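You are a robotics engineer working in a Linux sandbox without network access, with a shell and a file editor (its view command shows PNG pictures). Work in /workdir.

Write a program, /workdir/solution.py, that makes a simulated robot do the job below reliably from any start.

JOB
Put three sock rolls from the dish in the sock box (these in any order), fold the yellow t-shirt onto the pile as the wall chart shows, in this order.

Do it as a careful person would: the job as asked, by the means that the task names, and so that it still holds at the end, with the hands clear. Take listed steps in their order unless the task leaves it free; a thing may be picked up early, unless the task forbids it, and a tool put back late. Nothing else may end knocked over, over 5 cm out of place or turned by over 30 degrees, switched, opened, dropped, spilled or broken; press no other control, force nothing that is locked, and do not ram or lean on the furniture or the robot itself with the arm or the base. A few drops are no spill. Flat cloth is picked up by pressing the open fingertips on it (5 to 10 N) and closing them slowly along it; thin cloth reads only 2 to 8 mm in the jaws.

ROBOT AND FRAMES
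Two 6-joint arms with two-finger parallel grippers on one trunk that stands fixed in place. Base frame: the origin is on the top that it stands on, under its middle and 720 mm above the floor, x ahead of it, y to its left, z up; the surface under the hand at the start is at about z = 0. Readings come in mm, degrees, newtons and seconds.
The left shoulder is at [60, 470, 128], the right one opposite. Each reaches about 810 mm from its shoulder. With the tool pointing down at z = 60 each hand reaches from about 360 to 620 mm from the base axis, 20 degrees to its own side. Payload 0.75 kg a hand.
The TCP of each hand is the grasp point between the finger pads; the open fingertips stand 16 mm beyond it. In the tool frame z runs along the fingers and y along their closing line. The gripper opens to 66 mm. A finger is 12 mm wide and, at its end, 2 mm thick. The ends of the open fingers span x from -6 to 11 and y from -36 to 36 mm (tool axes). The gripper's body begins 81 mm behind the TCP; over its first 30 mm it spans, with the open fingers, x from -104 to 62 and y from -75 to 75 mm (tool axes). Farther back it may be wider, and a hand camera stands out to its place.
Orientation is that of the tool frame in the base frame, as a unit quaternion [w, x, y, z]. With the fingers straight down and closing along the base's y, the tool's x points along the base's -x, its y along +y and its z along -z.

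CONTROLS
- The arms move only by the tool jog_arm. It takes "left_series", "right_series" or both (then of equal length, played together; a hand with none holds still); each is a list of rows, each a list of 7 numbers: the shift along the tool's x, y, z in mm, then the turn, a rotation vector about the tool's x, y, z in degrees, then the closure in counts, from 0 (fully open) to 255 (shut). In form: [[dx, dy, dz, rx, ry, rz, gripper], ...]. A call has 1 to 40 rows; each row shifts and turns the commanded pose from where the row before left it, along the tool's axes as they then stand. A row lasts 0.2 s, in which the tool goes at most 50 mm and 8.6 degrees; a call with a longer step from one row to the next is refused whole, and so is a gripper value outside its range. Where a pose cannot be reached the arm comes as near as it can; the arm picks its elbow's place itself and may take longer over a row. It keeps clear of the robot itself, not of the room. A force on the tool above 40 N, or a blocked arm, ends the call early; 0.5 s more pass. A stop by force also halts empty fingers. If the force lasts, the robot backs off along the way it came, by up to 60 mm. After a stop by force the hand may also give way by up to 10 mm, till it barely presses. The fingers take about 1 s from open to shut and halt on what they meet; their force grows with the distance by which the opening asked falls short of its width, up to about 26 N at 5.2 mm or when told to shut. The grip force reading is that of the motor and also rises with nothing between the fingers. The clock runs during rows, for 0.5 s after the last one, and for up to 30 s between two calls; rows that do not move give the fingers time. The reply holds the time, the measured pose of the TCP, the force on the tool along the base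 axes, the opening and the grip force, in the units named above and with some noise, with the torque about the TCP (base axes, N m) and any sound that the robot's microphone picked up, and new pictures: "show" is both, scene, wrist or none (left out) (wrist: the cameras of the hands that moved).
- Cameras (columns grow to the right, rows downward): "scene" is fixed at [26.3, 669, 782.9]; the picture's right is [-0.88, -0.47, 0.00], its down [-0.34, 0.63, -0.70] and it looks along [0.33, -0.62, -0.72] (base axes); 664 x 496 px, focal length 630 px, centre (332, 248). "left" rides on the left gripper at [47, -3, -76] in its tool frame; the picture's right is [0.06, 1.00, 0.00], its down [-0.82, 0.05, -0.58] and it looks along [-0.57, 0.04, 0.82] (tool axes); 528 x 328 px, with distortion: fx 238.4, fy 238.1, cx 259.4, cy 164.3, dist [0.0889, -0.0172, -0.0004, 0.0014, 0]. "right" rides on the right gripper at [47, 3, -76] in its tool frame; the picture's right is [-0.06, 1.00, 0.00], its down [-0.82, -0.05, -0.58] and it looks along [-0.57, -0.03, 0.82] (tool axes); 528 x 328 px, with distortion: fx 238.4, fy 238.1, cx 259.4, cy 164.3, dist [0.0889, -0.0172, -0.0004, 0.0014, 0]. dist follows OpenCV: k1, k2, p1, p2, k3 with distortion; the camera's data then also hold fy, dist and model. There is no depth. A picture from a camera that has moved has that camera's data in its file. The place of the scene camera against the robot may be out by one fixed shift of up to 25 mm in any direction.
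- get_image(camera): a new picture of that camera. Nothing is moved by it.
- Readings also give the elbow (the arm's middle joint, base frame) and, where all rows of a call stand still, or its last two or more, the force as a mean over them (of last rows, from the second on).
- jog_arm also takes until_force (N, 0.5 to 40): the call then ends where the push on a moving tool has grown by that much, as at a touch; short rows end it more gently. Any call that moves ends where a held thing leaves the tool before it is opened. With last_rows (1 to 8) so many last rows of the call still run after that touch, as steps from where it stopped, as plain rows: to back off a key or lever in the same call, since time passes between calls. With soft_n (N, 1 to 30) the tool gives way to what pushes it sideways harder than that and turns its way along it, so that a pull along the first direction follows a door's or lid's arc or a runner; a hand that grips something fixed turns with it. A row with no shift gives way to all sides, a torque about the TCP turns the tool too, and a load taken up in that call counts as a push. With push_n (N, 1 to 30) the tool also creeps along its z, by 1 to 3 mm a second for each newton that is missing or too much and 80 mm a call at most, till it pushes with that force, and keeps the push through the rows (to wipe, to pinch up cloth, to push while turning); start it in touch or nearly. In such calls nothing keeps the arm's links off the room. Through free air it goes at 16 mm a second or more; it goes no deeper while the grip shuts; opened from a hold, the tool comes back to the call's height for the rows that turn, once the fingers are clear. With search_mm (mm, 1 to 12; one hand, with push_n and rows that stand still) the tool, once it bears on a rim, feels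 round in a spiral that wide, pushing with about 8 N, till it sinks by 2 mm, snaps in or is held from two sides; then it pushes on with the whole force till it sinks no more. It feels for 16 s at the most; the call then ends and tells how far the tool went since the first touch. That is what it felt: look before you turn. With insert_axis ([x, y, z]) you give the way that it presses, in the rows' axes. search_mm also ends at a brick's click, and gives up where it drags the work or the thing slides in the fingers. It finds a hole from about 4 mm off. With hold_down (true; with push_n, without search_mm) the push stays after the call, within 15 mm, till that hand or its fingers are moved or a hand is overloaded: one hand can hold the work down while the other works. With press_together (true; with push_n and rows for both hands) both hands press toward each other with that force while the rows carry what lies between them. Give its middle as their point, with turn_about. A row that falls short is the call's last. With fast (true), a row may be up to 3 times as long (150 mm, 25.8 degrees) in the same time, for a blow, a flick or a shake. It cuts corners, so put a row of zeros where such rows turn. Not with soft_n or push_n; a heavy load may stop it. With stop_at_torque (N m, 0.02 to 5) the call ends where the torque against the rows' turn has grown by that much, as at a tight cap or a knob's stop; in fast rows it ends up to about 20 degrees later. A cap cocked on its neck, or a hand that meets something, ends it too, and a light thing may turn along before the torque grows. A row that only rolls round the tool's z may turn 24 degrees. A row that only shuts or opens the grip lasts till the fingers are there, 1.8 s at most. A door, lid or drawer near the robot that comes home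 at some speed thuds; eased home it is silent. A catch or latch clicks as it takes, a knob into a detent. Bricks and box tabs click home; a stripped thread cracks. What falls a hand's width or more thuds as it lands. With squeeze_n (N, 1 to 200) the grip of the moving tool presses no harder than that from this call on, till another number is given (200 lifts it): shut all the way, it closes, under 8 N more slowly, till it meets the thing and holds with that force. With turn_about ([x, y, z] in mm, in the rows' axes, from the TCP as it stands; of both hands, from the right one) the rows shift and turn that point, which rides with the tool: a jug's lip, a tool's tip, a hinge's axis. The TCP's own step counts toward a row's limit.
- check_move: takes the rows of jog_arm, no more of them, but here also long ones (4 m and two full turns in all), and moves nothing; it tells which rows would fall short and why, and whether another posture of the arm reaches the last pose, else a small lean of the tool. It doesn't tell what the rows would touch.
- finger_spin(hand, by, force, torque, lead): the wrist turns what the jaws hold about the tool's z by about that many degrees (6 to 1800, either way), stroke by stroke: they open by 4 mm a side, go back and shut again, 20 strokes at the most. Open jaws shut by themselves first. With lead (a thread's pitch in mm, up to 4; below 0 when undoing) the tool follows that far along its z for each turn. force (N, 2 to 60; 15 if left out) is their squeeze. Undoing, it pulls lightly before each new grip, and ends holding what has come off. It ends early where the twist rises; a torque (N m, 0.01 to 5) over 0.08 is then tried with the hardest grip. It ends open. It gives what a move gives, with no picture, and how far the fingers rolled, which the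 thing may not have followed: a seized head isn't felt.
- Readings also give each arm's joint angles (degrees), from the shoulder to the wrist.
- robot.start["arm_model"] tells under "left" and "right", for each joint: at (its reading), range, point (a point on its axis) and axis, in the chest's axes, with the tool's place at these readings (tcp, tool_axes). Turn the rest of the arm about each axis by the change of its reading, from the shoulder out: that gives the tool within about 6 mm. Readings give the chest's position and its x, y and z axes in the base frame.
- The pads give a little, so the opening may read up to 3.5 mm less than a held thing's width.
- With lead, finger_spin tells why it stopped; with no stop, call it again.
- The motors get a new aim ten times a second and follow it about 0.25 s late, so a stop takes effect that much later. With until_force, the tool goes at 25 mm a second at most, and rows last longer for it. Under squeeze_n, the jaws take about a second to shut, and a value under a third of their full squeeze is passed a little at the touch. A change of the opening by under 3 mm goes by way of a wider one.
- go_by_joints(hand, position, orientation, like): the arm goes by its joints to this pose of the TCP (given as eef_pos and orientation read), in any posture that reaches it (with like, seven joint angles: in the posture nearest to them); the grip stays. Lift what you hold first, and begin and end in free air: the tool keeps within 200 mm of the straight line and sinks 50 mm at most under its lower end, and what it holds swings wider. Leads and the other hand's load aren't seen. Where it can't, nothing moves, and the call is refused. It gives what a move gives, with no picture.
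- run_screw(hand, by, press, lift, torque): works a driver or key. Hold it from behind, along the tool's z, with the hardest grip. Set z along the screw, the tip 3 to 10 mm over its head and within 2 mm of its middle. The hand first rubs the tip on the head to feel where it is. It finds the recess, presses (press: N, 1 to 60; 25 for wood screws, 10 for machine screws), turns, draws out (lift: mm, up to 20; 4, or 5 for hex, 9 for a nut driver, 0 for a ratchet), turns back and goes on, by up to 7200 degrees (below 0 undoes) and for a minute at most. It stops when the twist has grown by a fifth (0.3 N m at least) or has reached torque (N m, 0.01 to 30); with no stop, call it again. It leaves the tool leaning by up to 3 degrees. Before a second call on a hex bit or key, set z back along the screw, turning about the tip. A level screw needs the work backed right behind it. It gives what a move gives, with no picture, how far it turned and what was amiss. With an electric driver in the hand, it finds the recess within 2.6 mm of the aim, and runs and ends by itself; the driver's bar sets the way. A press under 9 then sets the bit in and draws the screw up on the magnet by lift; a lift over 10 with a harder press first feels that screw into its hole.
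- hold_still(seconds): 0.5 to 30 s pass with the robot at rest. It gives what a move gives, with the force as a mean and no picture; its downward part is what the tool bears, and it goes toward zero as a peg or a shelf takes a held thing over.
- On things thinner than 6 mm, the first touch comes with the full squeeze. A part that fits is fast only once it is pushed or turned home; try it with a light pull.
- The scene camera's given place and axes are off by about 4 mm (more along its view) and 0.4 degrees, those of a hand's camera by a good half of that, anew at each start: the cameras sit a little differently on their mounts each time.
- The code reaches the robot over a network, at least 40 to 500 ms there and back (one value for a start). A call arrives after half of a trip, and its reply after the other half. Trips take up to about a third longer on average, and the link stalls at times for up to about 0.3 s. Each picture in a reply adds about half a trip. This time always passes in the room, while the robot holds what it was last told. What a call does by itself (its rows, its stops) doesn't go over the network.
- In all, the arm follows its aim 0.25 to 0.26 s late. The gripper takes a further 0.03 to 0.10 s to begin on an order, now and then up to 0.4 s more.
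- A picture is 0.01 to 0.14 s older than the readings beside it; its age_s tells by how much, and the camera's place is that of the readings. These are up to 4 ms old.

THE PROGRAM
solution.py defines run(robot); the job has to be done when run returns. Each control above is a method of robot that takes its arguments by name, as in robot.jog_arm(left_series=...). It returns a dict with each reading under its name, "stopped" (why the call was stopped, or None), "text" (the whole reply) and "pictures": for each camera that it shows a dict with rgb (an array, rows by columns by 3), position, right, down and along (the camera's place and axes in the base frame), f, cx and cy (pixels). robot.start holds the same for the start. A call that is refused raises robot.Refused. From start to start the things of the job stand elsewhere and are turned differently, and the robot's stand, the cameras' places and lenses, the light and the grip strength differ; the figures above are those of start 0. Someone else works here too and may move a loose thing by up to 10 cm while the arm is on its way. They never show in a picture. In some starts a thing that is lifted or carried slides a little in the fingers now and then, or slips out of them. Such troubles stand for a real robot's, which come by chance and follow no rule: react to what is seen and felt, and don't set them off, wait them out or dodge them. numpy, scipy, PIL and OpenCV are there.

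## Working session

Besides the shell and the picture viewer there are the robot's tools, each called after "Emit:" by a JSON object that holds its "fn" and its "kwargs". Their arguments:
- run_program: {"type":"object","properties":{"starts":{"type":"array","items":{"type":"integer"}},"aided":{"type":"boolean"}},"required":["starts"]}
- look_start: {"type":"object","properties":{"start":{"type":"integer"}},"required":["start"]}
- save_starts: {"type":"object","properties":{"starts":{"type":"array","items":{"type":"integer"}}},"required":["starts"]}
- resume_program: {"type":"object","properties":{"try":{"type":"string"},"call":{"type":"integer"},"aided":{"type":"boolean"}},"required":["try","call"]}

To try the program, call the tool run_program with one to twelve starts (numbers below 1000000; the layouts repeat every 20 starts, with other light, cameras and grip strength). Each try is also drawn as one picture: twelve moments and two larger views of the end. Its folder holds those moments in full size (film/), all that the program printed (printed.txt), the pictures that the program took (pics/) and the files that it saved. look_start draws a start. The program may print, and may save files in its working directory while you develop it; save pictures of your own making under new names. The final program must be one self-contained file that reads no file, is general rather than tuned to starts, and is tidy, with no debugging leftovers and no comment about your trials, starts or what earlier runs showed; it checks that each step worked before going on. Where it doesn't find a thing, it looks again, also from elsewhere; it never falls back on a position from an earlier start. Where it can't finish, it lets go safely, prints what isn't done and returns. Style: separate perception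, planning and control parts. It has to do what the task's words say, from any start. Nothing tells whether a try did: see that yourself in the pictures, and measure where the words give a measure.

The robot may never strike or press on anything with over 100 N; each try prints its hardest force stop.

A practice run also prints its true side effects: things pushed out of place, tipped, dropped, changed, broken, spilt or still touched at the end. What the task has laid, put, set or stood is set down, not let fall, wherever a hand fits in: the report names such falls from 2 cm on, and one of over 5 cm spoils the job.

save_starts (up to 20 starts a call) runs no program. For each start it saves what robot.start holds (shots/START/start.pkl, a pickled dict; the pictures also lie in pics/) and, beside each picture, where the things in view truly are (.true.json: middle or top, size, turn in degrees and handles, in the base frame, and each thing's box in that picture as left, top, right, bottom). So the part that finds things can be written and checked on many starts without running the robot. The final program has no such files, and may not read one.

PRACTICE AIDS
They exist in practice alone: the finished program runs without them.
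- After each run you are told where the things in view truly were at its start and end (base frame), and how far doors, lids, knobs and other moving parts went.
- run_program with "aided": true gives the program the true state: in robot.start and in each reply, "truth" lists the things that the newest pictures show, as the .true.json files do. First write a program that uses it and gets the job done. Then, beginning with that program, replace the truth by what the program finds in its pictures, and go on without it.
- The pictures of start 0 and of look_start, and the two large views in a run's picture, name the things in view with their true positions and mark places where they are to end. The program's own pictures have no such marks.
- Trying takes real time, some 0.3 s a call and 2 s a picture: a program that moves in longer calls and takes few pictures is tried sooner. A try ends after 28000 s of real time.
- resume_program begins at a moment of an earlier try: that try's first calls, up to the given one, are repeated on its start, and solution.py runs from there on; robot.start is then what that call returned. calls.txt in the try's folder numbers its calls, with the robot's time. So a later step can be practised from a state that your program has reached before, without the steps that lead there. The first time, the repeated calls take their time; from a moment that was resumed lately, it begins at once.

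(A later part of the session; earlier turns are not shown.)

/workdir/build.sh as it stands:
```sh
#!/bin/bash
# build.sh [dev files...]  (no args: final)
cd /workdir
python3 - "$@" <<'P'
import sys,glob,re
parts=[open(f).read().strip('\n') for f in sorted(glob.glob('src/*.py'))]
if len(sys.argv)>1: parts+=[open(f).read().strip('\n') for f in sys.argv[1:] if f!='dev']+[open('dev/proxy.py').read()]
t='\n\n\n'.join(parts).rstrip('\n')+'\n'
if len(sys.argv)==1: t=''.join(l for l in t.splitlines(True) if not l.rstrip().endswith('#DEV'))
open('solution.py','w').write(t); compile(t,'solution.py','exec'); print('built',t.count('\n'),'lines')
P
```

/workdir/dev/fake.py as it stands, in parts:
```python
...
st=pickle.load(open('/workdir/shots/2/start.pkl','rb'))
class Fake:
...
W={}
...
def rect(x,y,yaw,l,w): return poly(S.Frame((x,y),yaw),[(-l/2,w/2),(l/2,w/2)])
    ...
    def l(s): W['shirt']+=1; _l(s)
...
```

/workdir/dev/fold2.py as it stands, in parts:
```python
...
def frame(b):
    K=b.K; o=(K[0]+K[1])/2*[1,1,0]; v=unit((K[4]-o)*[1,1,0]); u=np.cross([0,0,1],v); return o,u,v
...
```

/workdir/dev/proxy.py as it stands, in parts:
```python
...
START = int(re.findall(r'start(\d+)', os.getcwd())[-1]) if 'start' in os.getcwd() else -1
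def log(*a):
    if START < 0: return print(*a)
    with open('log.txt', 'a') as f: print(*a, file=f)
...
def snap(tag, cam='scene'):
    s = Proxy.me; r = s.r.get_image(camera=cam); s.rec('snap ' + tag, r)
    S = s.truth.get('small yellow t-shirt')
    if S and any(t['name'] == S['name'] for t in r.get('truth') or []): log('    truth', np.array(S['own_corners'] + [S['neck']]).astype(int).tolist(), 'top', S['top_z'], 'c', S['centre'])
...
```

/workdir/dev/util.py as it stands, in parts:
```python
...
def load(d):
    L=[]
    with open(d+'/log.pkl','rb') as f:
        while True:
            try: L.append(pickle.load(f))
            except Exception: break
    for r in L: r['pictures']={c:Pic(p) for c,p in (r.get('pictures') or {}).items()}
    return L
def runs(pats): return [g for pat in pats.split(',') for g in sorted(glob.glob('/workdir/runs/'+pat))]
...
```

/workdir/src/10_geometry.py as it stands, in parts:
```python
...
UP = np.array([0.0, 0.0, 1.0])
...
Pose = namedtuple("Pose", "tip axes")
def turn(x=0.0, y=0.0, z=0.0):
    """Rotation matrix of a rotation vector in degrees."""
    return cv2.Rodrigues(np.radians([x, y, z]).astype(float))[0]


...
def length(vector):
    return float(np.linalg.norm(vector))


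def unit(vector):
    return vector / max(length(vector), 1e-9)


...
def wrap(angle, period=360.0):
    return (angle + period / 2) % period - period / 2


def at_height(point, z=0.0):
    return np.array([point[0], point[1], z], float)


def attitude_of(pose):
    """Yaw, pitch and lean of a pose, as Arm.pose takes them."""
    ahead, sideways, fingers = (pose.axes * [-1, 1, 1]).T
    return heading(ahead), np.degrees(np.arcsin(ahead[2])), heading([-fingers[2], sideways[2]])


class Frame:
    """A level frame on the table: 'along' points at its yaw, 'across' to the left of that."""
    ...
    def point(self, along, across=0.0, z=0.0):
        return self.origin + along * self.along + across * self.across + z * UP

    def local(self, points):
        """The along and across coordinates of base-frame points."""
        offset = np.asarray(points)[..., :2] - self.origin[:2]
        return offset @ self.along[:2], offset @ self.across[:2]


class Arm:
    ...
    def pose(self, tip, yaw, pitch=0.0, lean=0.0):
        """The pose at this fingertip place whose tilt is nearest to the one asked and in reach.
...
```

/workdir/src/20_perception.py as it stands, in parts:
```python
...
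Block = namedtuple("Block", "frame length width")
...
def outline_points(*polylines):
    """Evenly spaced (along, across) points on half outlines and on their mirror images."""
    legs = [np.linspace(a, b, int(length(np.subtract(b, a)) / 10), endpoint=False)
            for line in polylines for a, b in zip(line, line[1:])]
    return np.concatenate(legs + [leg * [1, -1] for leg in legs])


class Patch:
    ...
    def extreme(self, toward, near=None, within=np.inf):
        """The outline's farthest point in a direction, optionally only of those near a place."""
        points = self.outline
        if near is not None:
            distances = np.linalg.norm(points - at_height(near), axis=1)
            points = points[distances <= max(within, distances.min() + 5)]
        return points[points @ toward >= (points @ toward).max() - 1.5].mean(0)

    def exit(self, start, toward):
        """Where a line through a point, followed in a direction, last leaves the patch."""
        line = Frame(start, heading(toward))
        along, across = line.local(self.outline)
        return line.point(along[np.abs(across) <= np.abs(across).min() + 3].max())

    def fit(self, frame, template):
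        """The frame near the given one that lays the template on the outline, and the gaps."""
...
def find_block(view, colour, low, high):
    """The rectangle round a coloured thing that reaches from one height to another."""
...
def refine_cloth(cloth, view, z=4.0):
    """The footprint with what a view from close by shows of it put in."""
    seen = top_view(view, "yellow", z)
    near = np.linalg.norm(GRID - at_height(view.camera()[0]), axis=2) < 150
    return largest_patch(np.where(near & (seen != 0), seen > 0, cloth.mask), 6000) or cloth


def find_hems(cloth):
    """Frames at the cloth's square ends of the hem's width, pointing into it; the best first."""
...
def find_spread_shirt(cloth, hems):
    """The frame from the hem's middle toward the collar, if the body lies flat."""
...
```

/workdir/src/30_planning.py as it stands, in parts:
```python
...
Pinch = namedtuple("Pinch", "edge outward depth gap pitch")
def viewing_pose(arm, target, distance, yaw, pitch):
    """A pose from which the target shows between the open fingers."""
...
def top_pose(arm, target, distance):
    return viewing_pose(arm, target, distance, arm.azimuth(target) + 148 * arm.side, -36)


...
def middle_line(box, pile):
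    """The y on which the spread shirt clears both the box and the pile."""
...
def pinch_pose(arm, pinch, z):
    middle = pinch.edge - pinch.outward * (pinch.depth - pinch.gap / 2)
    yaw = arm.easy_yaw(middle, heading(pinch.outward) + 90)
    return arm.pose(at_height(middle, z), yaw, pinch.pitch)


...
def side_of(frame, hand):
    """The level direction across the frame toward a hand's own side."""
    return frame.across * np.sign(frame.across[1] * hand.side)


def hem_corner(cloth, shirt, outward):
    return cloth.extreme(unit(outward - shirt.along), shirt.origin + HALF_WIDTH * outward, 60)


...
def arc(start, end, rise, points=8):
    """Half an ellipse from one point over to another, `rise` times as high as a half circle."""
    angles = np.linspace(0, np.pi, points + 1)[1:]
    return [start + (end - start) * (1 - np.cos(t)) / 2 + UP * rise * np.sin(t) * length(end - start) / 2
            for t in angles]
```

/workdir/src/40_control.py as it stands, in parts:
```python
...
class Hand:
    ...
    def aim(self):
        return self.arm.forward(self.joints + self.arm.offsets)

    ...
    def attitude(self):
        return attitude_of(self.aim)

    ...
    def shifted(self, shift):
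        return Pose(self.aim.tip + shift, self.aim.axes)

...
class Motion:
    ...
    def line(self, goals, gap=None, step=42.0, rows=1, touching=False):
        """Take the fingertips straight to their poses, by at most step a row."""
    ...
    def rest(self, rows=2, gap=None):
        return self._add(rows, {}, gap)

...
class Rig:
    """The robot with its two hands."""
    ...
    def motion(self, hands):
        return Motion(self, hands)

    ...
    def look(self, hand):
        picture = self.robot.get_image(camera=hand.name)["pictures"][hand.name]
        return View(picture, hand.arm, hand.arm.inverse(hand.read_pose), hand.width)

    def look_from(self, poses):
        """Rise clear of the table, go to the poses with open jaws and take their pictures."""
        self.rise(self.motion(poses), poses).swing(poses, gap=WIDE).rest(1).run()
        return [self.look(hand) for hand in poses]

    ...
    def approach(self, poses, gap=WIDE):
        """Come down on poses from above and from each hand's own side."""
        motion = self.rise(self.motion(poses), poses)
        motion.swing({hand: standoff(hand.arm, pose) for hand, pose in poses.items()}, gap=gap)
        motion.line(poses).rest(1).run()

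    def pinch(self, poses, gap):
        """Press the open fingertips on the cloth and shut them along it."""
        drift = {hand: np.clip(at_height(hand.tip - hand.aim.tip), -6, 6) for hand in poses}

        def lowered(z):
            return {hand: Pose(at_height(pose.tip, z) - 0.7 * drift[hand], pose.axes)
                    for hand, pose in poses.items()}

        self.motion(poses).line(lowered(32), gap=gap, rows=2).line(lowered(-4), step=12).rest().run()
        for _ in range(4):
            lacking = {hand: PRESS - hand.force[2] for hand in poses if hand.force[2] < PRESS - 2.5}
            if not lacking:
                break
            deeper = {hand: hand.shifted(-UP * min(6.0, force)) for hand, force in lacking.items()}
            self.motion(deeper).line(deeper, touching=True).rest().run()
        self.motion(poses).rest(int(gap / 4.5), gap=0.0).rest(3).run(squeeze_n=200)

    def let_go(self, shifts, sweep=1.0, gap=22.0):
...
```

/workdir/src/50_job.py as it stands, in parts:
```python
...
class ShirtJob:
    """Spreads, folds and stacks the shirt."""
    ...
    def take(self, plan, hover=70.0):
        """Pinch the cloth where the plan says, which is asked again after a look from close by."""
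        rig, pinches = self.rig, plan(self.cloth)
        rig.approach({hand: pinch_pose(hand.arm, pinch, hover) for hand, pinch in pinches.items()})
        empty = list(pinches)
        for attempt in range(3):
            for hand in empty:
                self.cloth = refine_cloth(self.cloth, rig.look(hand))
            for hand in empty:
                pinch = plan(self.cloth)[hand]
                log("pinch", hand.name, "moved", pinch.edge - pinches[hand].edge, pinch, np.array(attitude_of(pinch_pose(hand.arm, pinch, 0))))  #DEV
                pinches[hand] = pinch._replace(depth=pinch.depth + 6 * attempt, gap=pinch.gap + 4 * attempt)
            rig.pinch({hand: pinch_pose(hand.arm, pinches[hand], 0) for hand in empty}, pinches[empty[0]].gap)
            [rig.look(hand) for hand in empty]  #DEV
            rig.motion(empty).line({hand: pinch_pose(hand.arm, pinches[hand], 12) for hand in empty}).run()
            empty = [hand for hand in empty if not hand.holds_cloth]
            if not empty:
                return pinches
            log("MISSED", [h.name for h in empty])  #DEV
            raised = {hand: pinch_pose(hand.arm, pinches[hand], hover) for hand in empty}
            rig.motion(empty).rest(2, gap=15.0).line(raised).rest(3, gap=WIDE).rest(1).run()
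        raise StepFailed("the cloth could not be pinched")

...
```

View /workdir/tmp/m.png

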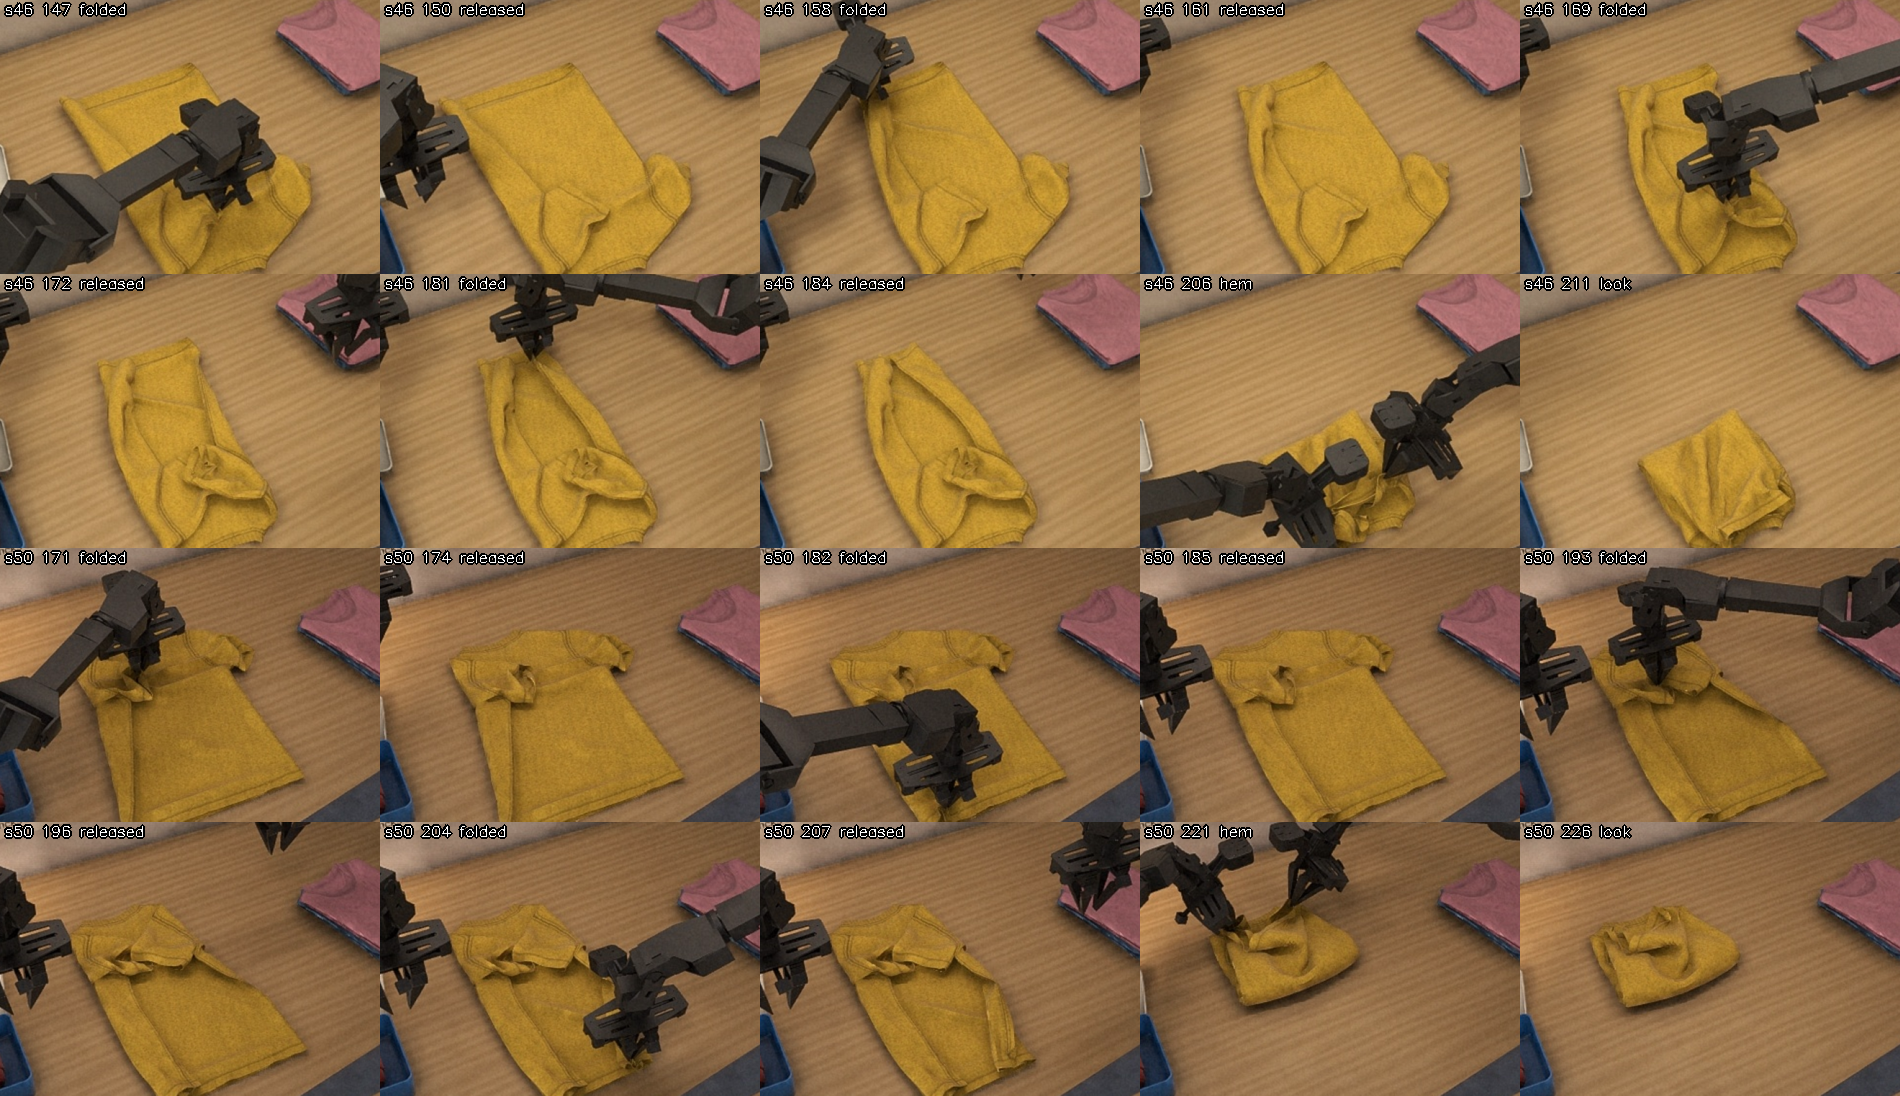

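```bash
cd /workdir && for s in 41 42 44 50; do echo == $s; grep -E '^(9[2-9]|10[0-6]) ' runs/008_start$s/log.txt | grep -v img | sed -E 's/real[0-9]+//; s/spread.hang_and_lay//' | cut -c1-210 | tail -n 9; done; for s in 40 41 42 43 44 45 46 47 48 49 50 51; do echo $s $(grep -E '^(pile|middle)' runs/008_start$s/log.txt | sed -E 's/np.float64|array//g; s/([0-9]\.[0-9])[0-9]+/\1/g; s/[()]//g' | tr '\n' ' '); done; python3 - <<'E'
import pickle
d=pickle.load(open('/workdir/shots/0/start.pkl','rb'))
for j in d['arm_model']['left']['joints'] if 'joints' in d['arm_model']['left'] else d['arm_model']['left']: print(j)
E
```

```text
== 41
98  r3 t137.3   | l [287 179 488] e[ 0 -2 -2] F[ 4 -4  5] w3.8 | r [ 288 -228  488] e[ 1 -1 -2] F[4 3 6] w4.5
99  r3 t138.5   | l [287 196 488] e[ 0 -3 -2] F[ 4 -4  5] w3.8 | r [ 288 -246  488] e[ 1 -1 -2] F[4 3 4] w4.5
100  r3 t139.6   | l [286 213 488] e[-1 -3 -2] F[ 4 -5  5] w3.8 | r [ 286 -263  490] e[-1  0  0] F[4 4 5] w4.2
101  r3 t140.8   | l [286 228 489] e[-1 -6 -1] F[ 4 -9  5] w3.8 | r [ 285 -279  491] e[-2  1  1] F[4 8 4] w4.2
102  r3 t142.0   | l [284 244 490] e[-2 -7  0] F[  5 -11   5] w3.5 | r [ 283 -296  492] e[-3  2  2] F[ 4 10  5] w3.5
103  r3 t143.0  stopped in row 3 (right hand): the held thing left the tool; the comma | l [285 260 489] e[-1 -9 -1] F[ 4 -2  5] w3.5 | r [ 284 -311  490] e[-2  4  0] F[0 1 1] w0.0
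104  r1 t143.9   | l [288 267 488] e[ 2 -1 -2] F[ 4 -1  4] w3.5 | r [ 285 -313  490] e[-2  2  0] F[-2  2 -6] w0.0
105  r23 t149.2   | l [563 267  14] e[-2 -2  0] F[-8  2  1] w3.5 | r [ 565 -312   16] e[0 4 2] F[-8 -1 -1] w0.0
106 hang_and_lay.let_go r7 t151.2   | l [588 268  81] e[ 1 -1 -3] F[ 0  0 -3] w22.4 | r [ 589 -312   84] e[2 3 0] F[-1  0 -3] w22.4
== 42
96  r3 t161.2   | l [296 151 487] e[ 2 -1 -3] F[ 4 -4  6] w4.0 | r [ 290 -182  488] e[-4  1 -2] F[4 3 5] w4.0
97  r3 t162.6   | l [296 168 490] e[ 2 -1  0] F[ 4 -4  5] w4.0 | r [ 291 -198  488] e[-3  2 -2] F[4 4 6] w4.0
98  r3 t163.9   | l [295 184 488] e[ 1 -3 -2] F[ 4 -5  5] w4.0 | r [ 291 -215  488] e[-3  3 -2] F[4 5 6] w4.0
99  r3 t165.3   | l [295 200 489] e[ 1 -5 -1] F[ 4 -8  5] w4.0 | r [ 291 -232  489] e[-3  4 -1] F[4 8 6] w4.0
100  r3 t166.8   | l [293 213 488] e[-1 -9 -2] F[  4 -14   5] w4.0 | r [ 291 -245  490] e[-3  8  0] F[ 5 13  6] w2.6
101  r24 t172.4   | l [560 200  16] e[-5 -8  2] F[-8 -1  0] w4.0 | r [ 562 -234   18] e[-3  5  4] F[-9  2  0] w2.6
102 hang_and_lay.let_go r7 t174.8   | l [587 210  87] e[0 2 3] F[-1  0 -4] w22.4 | r [ 587 -243   82] e[ 0 -4 -2] F[-2  0 -4] w21.4
103 spread.look r27 t181.1   | l [204 223 623] e[-2 -2  3] F[1 0 1] w64.7 | r [ 201 -223  622] e[-5  3  1] F[2 1 7] w64.0
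106 snap look  
== 44
98  r3 t159.6   | l [283 126 489] e[ 0 -1 -1] F[ 5 -5  6] w6.5 | r [ 283 -249  489] e[ 0  1 -1] F[4 2 5] w4.2
99  r3 t161.0   | l [283 141 489] e[ 0 -2 -1] F[ 4 -5  6] w6.5 | r [ 283 -268  489] e[ 0  0 -1] F[4 3 5] w4.2
100  r3 t162.4   | l [281 159 488] e[-2 -3 -2] F[ 5 -8  6] w6.3 | r [ 279 -284  489] e[-4  1 -1] F[3 4 4] w4.2
101  r3 t163.8  stopped in row 3 (right hand): the held thing left the tool; the comma | l [285 177 490] e[ 2 -1  0] F[ 4 -4  6] w6.3 | r [ 281 -303  488] e[-2  0 -2] F[ 0  1 -1] w0.0
102  r1 t164.7   | l [283 177 487] e[ 0 -1 -3] F[ 5 -3  6] w6.1 | r [ 279 -302  489] e[-4  1 -1] F[-3  1 -7] w0.0
103  r3 t166.1   | l [284 196 489] e[ 1  0 -1] F[ 4 -3  6] w6.3 | r [ 281 -319  490] e[-2  1  0] F[-3  1 -7] w0.0
104  r3 t167.5   | l [283 213 490] e[0 0 0] F[ 4 -3  6] w6.3 | r [ 282 -337  490] e[-1  1  0] F[-3  2 -6] w0.0
105  r3 t168.9   | l [282 231 489] e[-1  0 -1] F[ 4 -2  5] w6.3 | r [ 281 -356  490] e[-2 -1  0] F[-3  2 -6] w0.0
106  r28 t170.3   | l [185 231 475] e[-380    0  461] F[ 2 -1  5] w6.1 | r [ 209 -356  479] e[-356    0  465] F[3 1 5] w0.0
== 50
98  r3 t160.0   | l [293 183 487] e[ 3 -2 -3] F[ 4 -5  6] w4.3 | r [ 290 -215  487] e[ 0  1 -3] F[4 4 6] w4.5
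99  r3 t161.8   | l [292 202 488] e[ 2  0 -2] F[ 4 -4  5] w4.3 | r [ 288 -234  489] e[-1  0 -1] F[5 3 5] w2.5
100  r3 t163.2   | l [290 219 488] e[ 1  0 -2] F[ 5 -5  5] w4.3 | r [ 287 -251  489] e[-2  1 -1] F[4 4 4] w2.5
101  r3 t164.6  stopped in row 3 (left hand): the held thing left the tool; the comman | l [290 237 488] e[ 0  0 -2] F[ 5 -3  5] w0.0 | r [ 288 -269  489] e[-2  0 -1] F[5 3 6] w2.5
102  r1 t165.6   | l [290 237 489] e[ 0  0 -1] F[ 0 -1 -1] w0.0 | r [ 287 -269  490] e[-2  0  0] F[ 1  2 -1] w2.5
103  r3 t167.0   | l [291 254 490] e[1 0 0] F[ 4 -2  4] w0.0 | r [ 288 -286  490] e[-1  0  0] F[3 1 4] w2.5
104  r3 t168.3   | l [289 272 490] e[0 0 0] F[ 5 -2  6] w0.0 | r [ 287 -303  490] e[-2  0  0] F[2 1 1] w2.5
105  r26 t174.3   | l [564 271  15] e[-1 -1  1] F[-8  2  0] w0.0 | r [ 564 -302   16] e[-1  2  2] F[-9 -2  1] w2.5
106 hang_and_lay.let_go r7 t176.5   | l [585 269  85] e[-2 -3  1] F[ 0 -1 -5] w21.6 | r [ 588 -302   84] e[1 2 0] F[-1  0 -2] w22.3
40 pile [ 375.6, -460.8, 0. ], -11.6, 217.3, 181.3 pile [ 375.6, -460.4, 0. ], -11.7, 215.6, 181.0 middle -62.3
41 pile [ 400.6, -443.5, 0. ], 17.5, 214.7, 180.5 pile [ 401. , -443.7, 0. ], 18.0, 213.5, 179.0 middle -23.1
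42 pile [ 286.3, -434.5, 0. ], -0.7, 213.7, 179.1 pile [ 285.1, -434.4, 0. ], -0.9, 214.9, 178.9 middle -15.4
43 pile [ 418.4, -438.6, 0. ], 175.6, 214.9, 182.4 pile [ 420.7, -438.2, 0. ], -4.8, 216.9, 181.6 middle -22.3
44 pile [ 354.4, -436.5, 0. ], -13.8, 216.4, 180.9 pile [ 354.4, -436.3, 0. ], -13.7, 215.0, 179.9 middle -62.1
45 pile [ 379.9, -435.2, 0. ], 0.1, 215.9, 181.9 pile [ 379.5, -436.2, 0. ], 0.3, 215.2, 180.2 middle -22.9
46 pile [ 428.5, -451.7, 0. ], -171.3, 212.9, 179.5 pile [ 430.9, -450.3, 0. ], 7.1, 214.8, 180.4 middle -15.0
47 pile [ 374.2, -448.2, 0. ], -11.8, 216.4, 179.9 pile [ 374.8, -448.1, 0. ], -11.9, 214.5, 178.7 middle -22.6
48 pile [ 401.2, -444.5, 0. ], -20.9, 217.1, 180.4 pile [ 402. , -444.6, 0. ], -21.0, 215.9, 179.7 middle -26.0
49 pile [ 376.9, -455.7, 0. ], -14.3, 215.9, 180.2 pile [ 377.6, -455.4, 0. ], -14.4, 214.7, 179.6 middle -39.8
50 pile [ 349.4, -447.8, 0. ], 18.1, 217.4, 183.4 pile [ 349.3, -448.1, 0. ], 18.2, 217.2, 182.2 middle -15.8
51 pile [ 301.6, -462.7, 0. ], 15.0, 217.1, 181.4 pile [ 299.9, -462.2, 0. ], 14.2, 215.1, 180.5 middle -20.2
at
range
point
axis
slides
tcp
tool_axes
```

```bash
cd /workdir && python3 - <<'E'
import pickle
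d=pickle.load(open('/workdir/shots/0/start.pkl','rb'))
print(d['arm_model']['left']['range']); print(d['arm_model']['right']['range'])
E
grep -h -E '^(strip|sleeve|packet|body)' runs/008_start{40,46,47,49,50}/log.txt | sed -E 's/np.float64|array//g; s/([0-9]\.[0-9])[0-9]+/\1/g; s/[()]//g'; cat dev/fake.py; sed -n '/^14[0-6] /p' runs/008_start40/log.txt | cut -c1-60; sed -n '143,147p' runs/008_start40/calls.txt | cut -c1-150
```

```text
[[-175.0, 175.0], [-104.0, 70.0], [0.0, 0.0], [2.0, 178.0], [-175.0, 175.0], [-105.0, 126.0], [-175.0, 175.0]]
[[-175.0, 175.0], [-104.0, 70.0], [0.0, 0.0], [2.0, 178.0], [-175.0, 175.0], [-105.0, 126.0], [-175.0, 175.0]]
body [310.8 -33.5   0. ] -12.8 30.8 128.0 99072.0
body [ 424.9 -219.9    0. ] 77.2 25.0 112.3 99072.0
body [ 425.  -219.9    0. ] 77.2 25.0 112.3 99072.0
body [596.3 -66.4   0. ] 179.1 7.9 33.6 125832.0
body [596.2 -66.4   0. ] 179.1 7.9 33.6 125832.0
body [596.3 -66.4   0. ] 179.1 7.9 33.6 125832.0
body [596.3 -66.4   0. ] 179.1 7.9 33.5 125832.0
body [596.3 -66.4   0. ] 179.1 7.9 33.6 125832.0
body [206.9  -4.6   0. ] -22.1 12.4 47.3 125832.0
body [569.7 -60.    0. ] -177.8 3.4 15.9 133912.0
body [534. -66.   0.] -178.4 3.8 17.0 133708.0
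sleeve 224.1 310.9
sleeve 206.9 318.1
strip [535.8 -62.1   0. ] -177.4 5.4 len -5.8 424.2 [15, -71.0, 75.0, 100, -87.0, 89.0, 200, -95.0, 91.0, 300, -94.0, 97.0, 385, -103.0, 95.0]
packet 201.3 416.2 -108.6 102.5
body [315.7  28.2   0. ] 10.7 34.2 146.8 92484.0
body [496.2 -93.7   0. ] 101.8 33.1 126.1 92484.0
body [593.9 -14.8   0. ] -180.0 3.5 14.9 134412.0
body [530.8 -29.5   0. ] 177.5 5.0 18.3 135596.0
body [530.9 -28.1   0. ] 178.1 5.0 18.4 135596.0
body [531.  -28.2   0. ] 178.1 5.0 18.4 135596.0
body [531.  -28.1   0. ] 178.1 5.0 18.4 135596.0
body [530.9 -28.2   0. ] 178.1 5.0 18.3 135596.0
sleeve 246.7 321.7
sleeve 207.9 294.7
strip [535.4 -33.8   0. ] 177.5 8.7 len -1.4 426.0 [15, -49.0, 71.0, 100, -71.0, 87.0, 200, -95.0, 95.0, 300, -101.0, 98.0, 385, -95.0, 89.0]
packet 199.5 405.9 -99.0 104.8
body [347.1 -59.7   0. ] -15.7 44.2 176.0 79540.0
body [347.1 -59.7   0. ] -15.7 44.2 176.0 79540.0
body [347.1 -59.6   0. ] -15.7 44.2 176.0 79540.0
body [347.2 -59.7   0. ] -15.7 44.2 176.1 79540.0
body [ 591.  -114.2    0. ] 171.0 46.0 176.9 79540.0
body [ 590.6 -108.2    0. ] 172.7 46.0 179.2 79540.0
body [110.  -28.3   0. ] 2.2 7.3 22.8 122220.0
body [109.2 -27.2   0. ] 1.8 7.3 21.5 122220.0
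body [111.1 -25.2   0. ] 3.1 6.4 24.3 124256.0
body [111.1 -25.2   0. ] 3.2 6.4 24.4 124256.0
body [101.8 -23.8   0. ] 2.9 8.4 36.2 122388.0
body [101.2 -23.4   0. ] 2.7 8.3 35.4 122388.0
body [307.6 -44.3   0. ] -9.8 30.9 129.6 100820.0
body [ 428.2 -225.3    0. ] 79.3 22.6 111.5 100820.0
body [ 428.1 -225.3    0. ] 79.3 22.7 111.5 100820.0
body [596.  -42.5   0. ] -179.3 2.3 12.0 133404.0
body [538.  -55.3   0. ] 178.6 2.2 12.3 134700.0
sleeve 165.1 328.6
sleeve 233.6 315.2
strip [541.  -49.7   0. ] 178.0 10.2 len -10.3 420.7 [15, -63.0, 55.0, 100, -73.0, 76.0, 200, -89.0, 91.0, 300, -98.0, 99.0, 385, -93.0, 91.0]
packet 200.3 404.6 -107.7 103.2
body [326.2  27.1   0. ] 3.6 36.1 150.7 93196.0
body [105.4 -15.6   0. ] 0.3 2.5 10.0 135028.0
body [111.1 -17.8   0. ] 1.1 10.0 26.7 132924.0
body [133.2 -16.    0. ] 0.4 7.6 31.5 132924.0
sleeve 226.5 292.1
sleeve 227.1 274.7
strip [130.1 -30.2   0. ] 2.4 6.5 len -1.8 408.5 [15, -93.0, 86.0, 100, -94.0, 98.0, 200, -108.0, 98.0, 300, -105.0, 95.0, 385, -92.0, 90.0]
packet 198.0 409.1 -117.1 99.4
"""kinematic smoke test"""
import sys,time; sys.path.insert(0,'/workdir/dev')
from util import *
import solution as S
st=pickle.load(open('/workdir/shots/2/start.pkl','rb'))
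class Fake:
    Refused=KeyError
    def __init__(s):
        s.start=dict(st); s.p={h:np.array(st[h+'_eef_pos']) for h in('left','right')}; s.R={h:q2R(st[h+'_orientation']) for h in s.p}; s.w={h:66 for h in s.p}; s.t=0; s.truth={'small yellow t-shirt':{'centre':[0,-70,0]}}; s.q={}
    def jog_arm(s,**k):
        for h in s.p:
            rows=k.get(h+'_series',[]); assert len(rows)<=40; A=S.Arm(1 if h=='left' else -1)
            for r in rows:
                assert np.linalg.norm(r[:3])<=50 and np.linalg.norm(r[3:6])<=8.6 and 0<=r[6]<=255
                s.p[h]=s.p[h]+s.R[h]@r[:3]; s.R[h]=s.R[h]@S.turn(*r[3:6]); s.w[h]=max(66*(1-r[6]/255),36 if s.p[h][1]>225 and h=='left' and W['shirt']<0 else 3)
                q=A.inverse(S.Pose(s.p[h]+s.R[h]@S.TIP,s.R[h]))
                if abs(q[5])>172 or q[4]>125 or q[4]<8 or q[1]>69 or (h in s.q and np.abs(q-s.q[h]).max()>35):
                    f=sys._getframe(3); print('  JOINT',h,q.round(),s.q[h].round(),f.f_code.co_name,f.f_back.f_code.co_name,f.f_back.f_back.f_code.co_name)
                s.q[h]=q
        s.t+=.8+.2*len(k.get('left_series') or k['right_series']); r={'stopped':None,'text':''}
        for h in s.p: r.update({h+'_eef_pos':s.p[h].tolist(),h+'_orientation':np.roll(Rot.from_matrix(s.R[h]).as_quat(),1).tolist(),h+'_width':s.w[h],h+'_wrist_force':[0,0,12]})
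        return r
    def get_image(s,camera):
        h=camera; p=dict(st['pictures'][h]); M=s.R[h]@q2R(st[h+'_orientation']).T
        p['position']=s.p[h]+M@(p['position']-st[h+'_eef_pos'])
        for k in('right','down','along'): p[k]=M@p[k]
        return {'pictures':{h:p}}
W={}
def poly(F,pts):
    pts=pts+[(a,-b) for a,b in pts[::-1]]; m=np.zeros(S.GRID.shape[:2],np.uint8)
    cv2.fillPoly(m,[np.array([((F.point(*p)-S.GRID[0,0])/S.CELL)[1::-1] for p in pts]).round().astype(np.int32)],1); return m
def rect(x,y,yaw,l,w): return poly(S.Frame((x,y),yaw),[(-l/2,w/2),(l/2,w/2)])
FLAT=[(0,156),(258,156),(240,175),(300,225),(392,133),(428,55),(415,1)]
def top_view(view,colour,z=0):
    if colour=='blue': m=rect(280,320,90,220,130)
    if colour=='pink': m=poly(S.Frame(W['pile'][:2],W['pile'][2]),[(-114,94),(100,94),(114,55),(100,1)])
    if colour=='red': m=sum(rect(280,320+56*(i-1),0,64,40) if i<W['socks'] else rect(450,250+72*i,0,64,40) for i in range(3))
    if colour=='yellow':
        F=W['F']; seq=[rect(280,-60,60,190,150),poly(S.Frame((300,-40),0),[(0,156),(200,165),(240,220),(260,220)]),poly(F,FLAT),poly(F,FLAT),poly(F,[(0,92),(410,92),(428,55),(415,1)]),poly(F,[(203,92),(410,92),(428,55),(415,1)])]
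        m=seq[min(W['shirt'],5)]
    return (m>0).astype(np.int8)*2-1
if __name__=='__main__':
    S.top_view=top_view; S.calibrate=lambda *a:999; S.snap=lambda *a:0; S.log=print if len(sys.argv)>1 else lambda *a:0
    _l,_p=S.ShirtJob.look,S.SockJob.put
    def l(s): W['shirt']+=1; _l(s)
    def p(s): _p(s); W['socks']+=1
    S.ShirtJob.look,S.SockJob.put=l,p
    for k in range(4):
        S.START=k; W.update(shirt=-1,socks=0,F=S.Frame((110,-40),0) if k%2 else S.Frame((550,-40),180),pile=[(282,-434,-3),(440,-450,-31),(400,-445,20),(301,-461,14)][k]); t=time.time(); f=Fake(); S._run(f); print(k,'sim',f.t,'cpu',time.time()-t)
    import resource; print(resource.getrusage(0).ru_maxrss/1024,'MB')
140 spread.hang_and_lay r26 t271.2 real815  | l [562  65  14
141 hang_and_lay.let_go r7 t273.5 real824  | l [586  65  82]
142 spread.look r27 t280.0 real828  | l [206 226 622] e[0 0 
143 spread.look img  
144 spread.look img  
145 snap look  
146 spread.is_face_down r16 t285.8 real834  | l [205 226 623
143 280.3 s get_image
144 280.9 s get_image
145 281.5 s get_image
146 285.8 s jog_arm
147 286.1 s get_image
```

```bash
cd /workdir && python3 - <<'E'
import re
p='src/40_control.py'; t=open(p).read()
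t=t.replace('''    def pinch(self, poses, gap):
        """Press the open fingertips on the cloth and shut them along it."""''','''    def pinch(self, poses, gap, shifts):
        """Press the open fingertips on the cloth and shut them along it, moving on by the shifts."""''')
t=t.replace('''        self.motion(poses).rest(int(gap / 4.5), gap=0.0).rest(3).run(squeeze_n=200)
''','''        shut = {hand: hand.shifted(shifts[hand]) for hand in poses}
        self.motion(poses).line(shut, gap=0.0, rows=int(gap / 5), touching=True).rest().run(squeeze_n=200)
''')
open(p,'w').write(t)
p='src/50_job.py'; t=open(p).read()
t=t.replace('''for hand in empty}, pinches[empty[0]].gap)''','''for hand in empty}, pinches[empty[0]].gap,
                      {hand: -pinches[hand].outward * pinches[hand].gap * 0.4 for hand in empty})''')
t=t.replace('''            rig.motion(empty).line({hand: pinch_pose(hand.arm, pinches[hand], 12) for hand in empty}).run()
''','''            rig.motion(empty).line({hand: Pose(at_height(hand.aim.tip, 12), hand.aim.axes) for hand in empty}).run()
''')
open(p,'w').write(t)
E
cat > dev/res.py <<'E'
def save_state(**k): pickle.dump({n:(np.r_[v.frame.origin[:2],v.frame.yaw,v.length,v.width] if hasattr(v,'frame') else [np.r_[a.offsets,a.camera_error,a.table_tint] for a in v]) for n,v in k.items()},open('state.pkl','wb'))
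def restore(robot,src):
    rig=Rig(robot); d='/workdir/runs/'+src; st=pickle.load(open(d+'/state.pkl','rb'))
    if START>=0: pickle.dump(st,open('state.pkl','wb'))
    for h,v in zip(rig.hands,st['arms']): h.arm.offsets,h.arm.camera_error,h.arm.table_tint=v[:6],v[6:12],v[12:]
    blk=lambda v:Block(Frame(v,v[2]),v[3],v[4])
    job=ShirtJob.__new__(ShirtJob); job.rig,job.hands,job.pile,job.box=rig,rig.hands,blk(st['pile']),blk(st['box']); job.middle=middle_line(job.box,job.pile)
    return job
E
python3 - <<'E'
import sys; sys.path.insert(0,'/workdir/dev')
from util import *
num=lambda s:[float(x) for x in re.findall(r'-?\d+\.\d*',s.replace('float64',''))]
for d in runs('008_*'):
    T=open(d+'/log.txt').read().splitlines(); i=[k for k,l in enumerate(T) if l.startswith('calib')][0]
    c=np.reshape(num(T[i]),(2,12)); arms=[np.r_[c[k],np.array(num(T[i+1+k]))/100] for k in(0,1)]
    f=lambda v:np.array([v[0],v[1],*v[3:]])
    pickle.dump(dict(arms=arms,pile=f(num([l for l in T if l.startswith('pile')][-1])),box=f(num([l for l in T if l.startswith('socks')][-1])[-6:])),open(d+'/state.pkl','wb'))
E
cat > dev/x2.py <<'E'
P=dict(hem=(26,36),flip=False,fs=83,fh=90,zs=38,zh=22,sc_hem=(25,50,10,10),sc_all=(30,62,12,12),sc_drag=(30,62,12,12))
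def side_pose(arm,tip,inward,tilt,camera,roll=0.0):
    fingers=turn(*tilt*np.cross(inward,UP))@-UP
    x=np.cos(np.radians(roll))*camera-np.sin(np.radians(roll))*unit(UP+inward-((UP+inward)@fingers)*fingers)
    return arm.pose(tip,*attitude_of(Pose(tip,np.c_[x,np.cross(fingers,x),fingers])))
def edge_fold(job,plan,goal,z,stroke):
    rig=job.rig; (hand,pinch),=job.take(plan).items()
    start=hand.aim.tip; end=at_height(goal(start),z); yaw=hand.attitude[0]; inward=-pinch.outward
    m=rig.motion([hand])
    for p in arc(start,end,.8,6): m.line({hand:hand.arm.pose(p,yaw)},step=32)
    m.run(); snap('folded'); rig.look(hand)
    m=rig.motion([hand]).line({hand:hand.arm.pose(end+inward*stroke,yaw)},gap=50,rows=4)
    m.line({hand:hand.arm.pose(end+inward*(stroke+15)+UP*25,yaw)},step=15).line({hand:hand.arm.pose(end+UP*90,yaw)}).run()
    job.cloth=refine_cloth(job.cloth,rig.look(hand))
def sides(job,S):
    c0=job.cloth
    for h in job.hands:
        o=side_of(S,h); tip=c0.extreme(unit(o+.25*S.along),S.point(320)+200*o,110); U=lambda p:(p-S.origin)@o; log('sleeve',U(tip),S.local(tip)[0])
        edge_fold(job,lambda c:{h:Pinch(c.extreme(unit(o+.25*S.along),tip,60)-6*S.along,o,26,36,0)},lambda s:s-o*2*(U(s)-P['fs']),P['zs'],12)
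        edge_fold(job,lambda c:{h:Pinch(c.exit(hem_corner(c,S,o)+20*S.along-30*o,o),o,26,36,0)},lambda s:S.point(20)+o*(2*P['fh']-120),P['zh'],18)
    job.look()
def strip(job,S):
    F,g=job.cloth.fit(S,outline_points([(0,0),(0,92),(400,92)],[(415,0),(428,55)])); a,c=F.local(job.cloth.outline)
    log('strip',F.origin,round(F.yaw,1),g.mean().round(1),'len',np.array([a.min(),a.max()]),np.array([(v,c[abs(a-v)<6].min(),c[abs(a-v)<6].max()) for v in(15,100,200,300,385) if v<a.max()]).round().tolist()); return F
def scoop(job,edges,camera,tilt,gap,inside,advance,z=0):
    """edges: hand -> (point, inward)"""
    rig=job.rig; s,c=np.sin(np.radians(tilt)),np.cos(np.radians(tilt))
    def at(d,h,g): return {H:side_pose(H.arm,at_height(p,z+h+s*g/2)+i*(d+c*g/2),i,tilt,camera) for H,(p,i) in edges.items()}
    rig.approach(at(-14,40,gap),gap=gap); [rig.look(h) for h in edges]
    rig.motion(edges).line(at(-14,-2,gap),step=15).line(at(inside,-2,gap),step=9,touching=True).run(); [rig.look(h) for h in edges]
    rig.motion(edges).line(at(inside+advance,-1,0),gap=0,rows=8,touching=True).rest().run(squeeze_n=200); [rig.look(h) for h in edges]
def roll_over(job,out,path,u,camera,tag):
    rig=job.rig; H=job.hands; m=rig.motion(H)
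    for k,(p,roll,tilt) in enumerate(path):
        m.line({h:side_pose(h.arm,p+u[h]*out[h],-out[h],tilt,camera,roll) for h in H},step=35)
        if k in(len(path)//2,len(path)-1): m.run(); snap(tag); m=rig.motion(H)
    [rig.look(h) for h in H]
    release(job,{h:out[h] for h in H})
def release(job,out,gap=24):
    m=job.rig.motion(out); go=lambda d,z:{h:h.arm.pose(h.aim.tip+d*out[h]+UP*z,*h.attitude) for h in out}
    m.line(go(0,6),gap=gap,rows=3).line(go(24,6),step=12).line(go(40,70),step=25).run()
def hem_up(job,F):
    H=job.hands; out={h:side_of(F,h) for h in H}; E={h:job.cloth.exit(F.point(20),out[h]) for h in H}
    scoop(job,{h:(E[h],-out[h]) for h in H},F.along,*P['sc_hem'])
    A=arc(F.point(20,0,15),F.point(380,0,32),.85,10)
    roll_over(job,out,[(F.point(20,0,20),0,45)]+[(p,18*(k+1),60 if k<9 else 50) for k,p in enumerate(A)],{h:74 for h in H},F.along,'hem'); job.look()
def packet(job,F):
    a,c=F.local(job.cloth.outline); log('packet',np.array([a.min(),a.max(),c.min(),c.max()])); return a.min()
def turn_over(job,F,x):
    H=job.hands; out={h:side_of(F,h) for h in H}; v=372; vf=packet(job,F); R=v-vf; E={h:job.cloth.exit(F.point(v),out[h]) for h in H}
    scoop(job,{h:(E[h],-out[h]) for h in H},-F.along,*P['sc_all'])
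    u={h:(E[h]-F.origin)@out[h]-22 for h in H}
    shift=(x-F.point(vf-110)[0])/F.along[0]; log('shift',shift)
    path=[(F.point(v,0,22),0,45)]
    for t in(22,45,68,90): path.append((F.point(vf+R*np.cos(np.radians(t)),0,10+R*np.sin(np.radians(t))),t,60))
    path.append((F.point(vf+shift+20,0,R+12),105,60))
    for t in(112,135,158,180): path.append((F.point(vf+shift+20+(R+20)*np.cos(np.radians(t)),0,20+(R-10)*np.sin(np.radians(t))),min(180,t+15),60 if t<180 else 45))
    roll_over(job,out,path,u,-F.along,'turn'); job.look()
    return Frame(F.point(vf+shift-110),F.yaw+180)
PACKET=outline_points([(-110,0),(-110,93),(92,93),(110,55),(100,0)])
def fit_packet(job,G):
    G,g=job.cloth.fit(Frame(job.cloth.centre,G.yaw),PACKET); a,c=G.local(job.cloth.outline); log('fit',G.origin,round(G.yaw,1),g.mean().round(1),np.array([a.min(),a.max(),c.min(),c.max()])); return G
def drag(job,G):
    rig=job.rig; h=rig.right; pile=job.pile.frame
    rig.look_from({rig.left:viewing_pose(rig.left.arm,pile.point(0,60,40),480,-80,15)})
    e=job.cloth.exit(G.point(-6),-G.across)
    scoop(job,{h:(e,G.across)},-G.along,*P['sc_drag'])
    s=h.aim.tip; a,c=G.local(s); end=pile.point(a,c); D=length(end-at_height(s)); d=unit(end-at_height(s)); w=90-c
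    m=rig.motion([h])
    for left,z,tilt,cut in[(D,25,45,0),(w+90,40,45,1),(w+20,88,45,0),(w-40,95,45,1),(w-100,75,30,1),(0,56,15,1)]:
        Y=Frame(end,G.yaw+(1-left/D)*wrap(pile.yaw-G.yaw))
        m.line({h:side_pose(h.arm,at_height(end-d*left,z),Y.across,tilt,-Y.along)},step=22)
        if cut: m.run(); snap('drag'); rig.look(rig.left); m=rig.motion([h])
    release(job,{h:-pile.across},20); result(job)
def result(job):
    rig=job.rig; h=rig.right; pile=job.pile.frame
    v,=rig.look_from({h:top_pose(h.arm,pile.point(0,0,40),400)}); snap('end'); rig.look(rig.left)
    b=find_block(v,'yellow',46,64); log('RESULT',b and (np.array([*pile.local(b.frame.origin),wrap(b.frame.yaw-pile.yaw,180),*b[1:]])))
E
cat > dev/r1.py <<'E'
def run(robot):
    job=restore(robot,'008_start40'); job.look(); S=find_spread_shirt(job.cloth,find_hems(job.cloth))
    sides(job,S); F=strip(job,S); hem_up(job,F); G=turn_over(job,F,job.pile.frame.point(0,90)[0]); drag(job,fit_packet(job,G))
E
python3 - <<'E'
p='/workdir/dev/fake.py'; t=open(p).read()
t=t.replace("m=seq[min(W['shirt'],5)]","seq.append(rect(394,-40,0,220,186)); m=seq[min(W['shirt'],6)]").replace("shirt=-1,","shirt=int(sys.argv[1]),").replace("len(sys.argv)>1","len(sys.argv)>2").replace("S.START=k;","").replace("abs(q[5])>172","max(abs(q[5]),abs(q[3]))>172")
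open(p,'w').write(t)
E
./build.sh dev/res.py dev/x2.py dev/r1.py && python3 dev/fake.py 2 | cut -c1-170 | head -40
```

```text
built 1158 lines
  JOINT left [-62.   4. 130. -95.  24. 179.] [-60.   2. 129. -93.  26. 172.] roll_over hem_up run
  JOINT left [ -64.    5.  130.  -97.   22. -173.] [-62.   4. 130. -95.  24. 179.] roll_over hem_up run
  JOINT right [  55.   -8.  144.   88.   30. -178.] [  53.   -9.  143.   85.   32. -171.] roll_over hem_up run
  JOINT right [ 57.  -7. 145.  91.  27. 173.] [  55.   -8.  144.   88.   30. -178.] roll_over hem_up run
  JOINT right [ 56. -21. 149.  73.  26. 173.] [ 56. -16. 151.  87.  24. 159.] release roll_over hem_up
  JOINT left [-61. -15. 140. -69.  23. 178.] [ -64.   -7.  136.  -82.   19. -170.] look_from look l
  JOINT right [  51.  -27.  148.   62.   32. -175.] [ 56. -21. 149.  73.  26. 173.] look_from look l
  JOINT left [ -67.   11.  129. -100.   15. -153.] [-69.  13. 124. -62.  13. 169.] roll_over turn_over run
  JOINT left [ -62.    5.  129.  -99.   24. -173.] [ -64.    7.  129.  -98.   22. -167.] roll_over turn_over run
  JOINT left [ -60.    4.  128.  -98.   26. -179.] [ -62.    5.  129.  -99.   24. -173.] roll_over turn_over run
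  JOINT left [-58.   3. 127. -97.  27. 174.] [ -60.    4.  128.  -98.   26. -179.] roll_over turn_over run
  JOINT right [ 65.   2. 141.  78.  14. 171.] [  67.    6.  136.   45.   14. -156.] roll_over turn_over run
  JOINT right [ 55.  -5. 143.  93.  30. 173.] [ 57.  -4. 144.  94.  26. 165.] roll_over turn_over run
  JOINT right [  53.   -7.  142.   91.   32. -180.] [ 55.  -5. 143.  93.  30. 173.] roll_over turn_over run
  JOINT right [  51.   -8.  141.   89.   33. -173.] [  53.   -7.  142.   91.   32. -180.] roll_over turn_over run
0 sim 161.80000000000004 cpu 0.755584716796875
  JOINT left [ -75.   10.  129.  -83.   10. -177.] [-77.  12. 125. -36.  13. 136.] roll_over hem_up run
  JOINT left [ -74.   10.  134. -124.   15. -135.] [ -75.   10.  129.  -83.   10. -177.] roll_over hem_up run
  JOINT left [ -67.    0.  133. -108.   22. -177.] [ -69.    2.  133. -112.   20. -168.] roll_over hem_up run
  JOINT left [ -65.   -1.  132. -104.   23.  175.] [ -67.    0.  133. -108.   22. -177.] roll_over hem_up run
  JOINT right [ 74.  -1. 147. 106.  10. 150.] [  75.    0.  142.   53.    8. -156.] roll_over hem_up run
  JOINT right [  61.  -12.  147.   99.   26. -179.] [ 63. -10. 148. 104.  25. 171.] roll_over hem_up run
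  JOINT left [-41.  18. 103. -68.  41. 174.] [-39.  18.  99. -67.  45. 164.] roll_over turn_over run
  JOINT left [ -43.   18.  107.  -70.   37. -177.] [-41.  18. 103. -68.  41. 174.] roll_over turn_over run
  JOINT left [ -45.   22.  108.  -70.   34. -172.] [ -43.   18.  107.  -70.   37. -177.] roll_over turn_over run
  JOINT right [  33.   10.  115.   65.   46. -178.] [  32.   10.  111.   64.   49. -168.] roll_over turn_over run
  JOINT right [ 35.  10. 119.  68.  42. 171.] [  33.   10.  115.   65.   46. -178.] roll_over turn_over run
  JOINT left [ -42.   13.  112.  -61.   36. -176.] [ -43.   16.  113.  -65.   34. -171.] release roll_over turn_over
  JOINT left [ -42.   10.  111.  -57.   38. -180.] [ -42.   13.  112.  -61.   36. -176.] release roll_over turn_over
  JOINT left [-38.   4. 114. -54.  42. 178.] [ -42.   10.  111.  -57.   38. -180.] look_from look l
  JOINT left [-34.  -1. 116. -51.  48. 177.] [-38.   4. 114. -54.  42. 178.] look_from look l
  JOINT left [-30.  -6. 116. -49.  54. 175.] [-34.  -1. 116. -51.  48. 177.] look_from look l
  JOINT right [ 30.  -2. 123.  54.  47. 175.] [ 32.   2. 124.  59.  42. 170.] look_from look l
  JOINT right [ 27.  -6. 122.  51.  52. 178.] [ 30.  -2. 123.  54.  47. 175.] look_from look l
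  JOINT right [  24.  -10.  121.   48.   57. -178.] [ 27.  -6. 122.  51.  52. 178.] look_from look l
  JOINT right [  24.  -10.  118.   48.   58. -180.] [  24.  -10.  121.   48.   57. -178.] look_from look l
  JOINT right [ 24. -10. 116.  48.  59. 179.] [  24.  -10.  118.   48.   58. -180.] look_from look l
  JOINT right [ 24. -10. 113.  49.  61. 178.] [ 24. -10. 116.  48.  59. 179.] look_from look l
  JOINT right [ 24. -10. 111.  49.  62. 177.] [ 24. -10. 113.  49.  61. 178.] look_from look l
  JOINT right [ 23. -10. 108.  49.  63. 175.] [ 24. -10. 111.  49.  62. 177.] look_from look l
```

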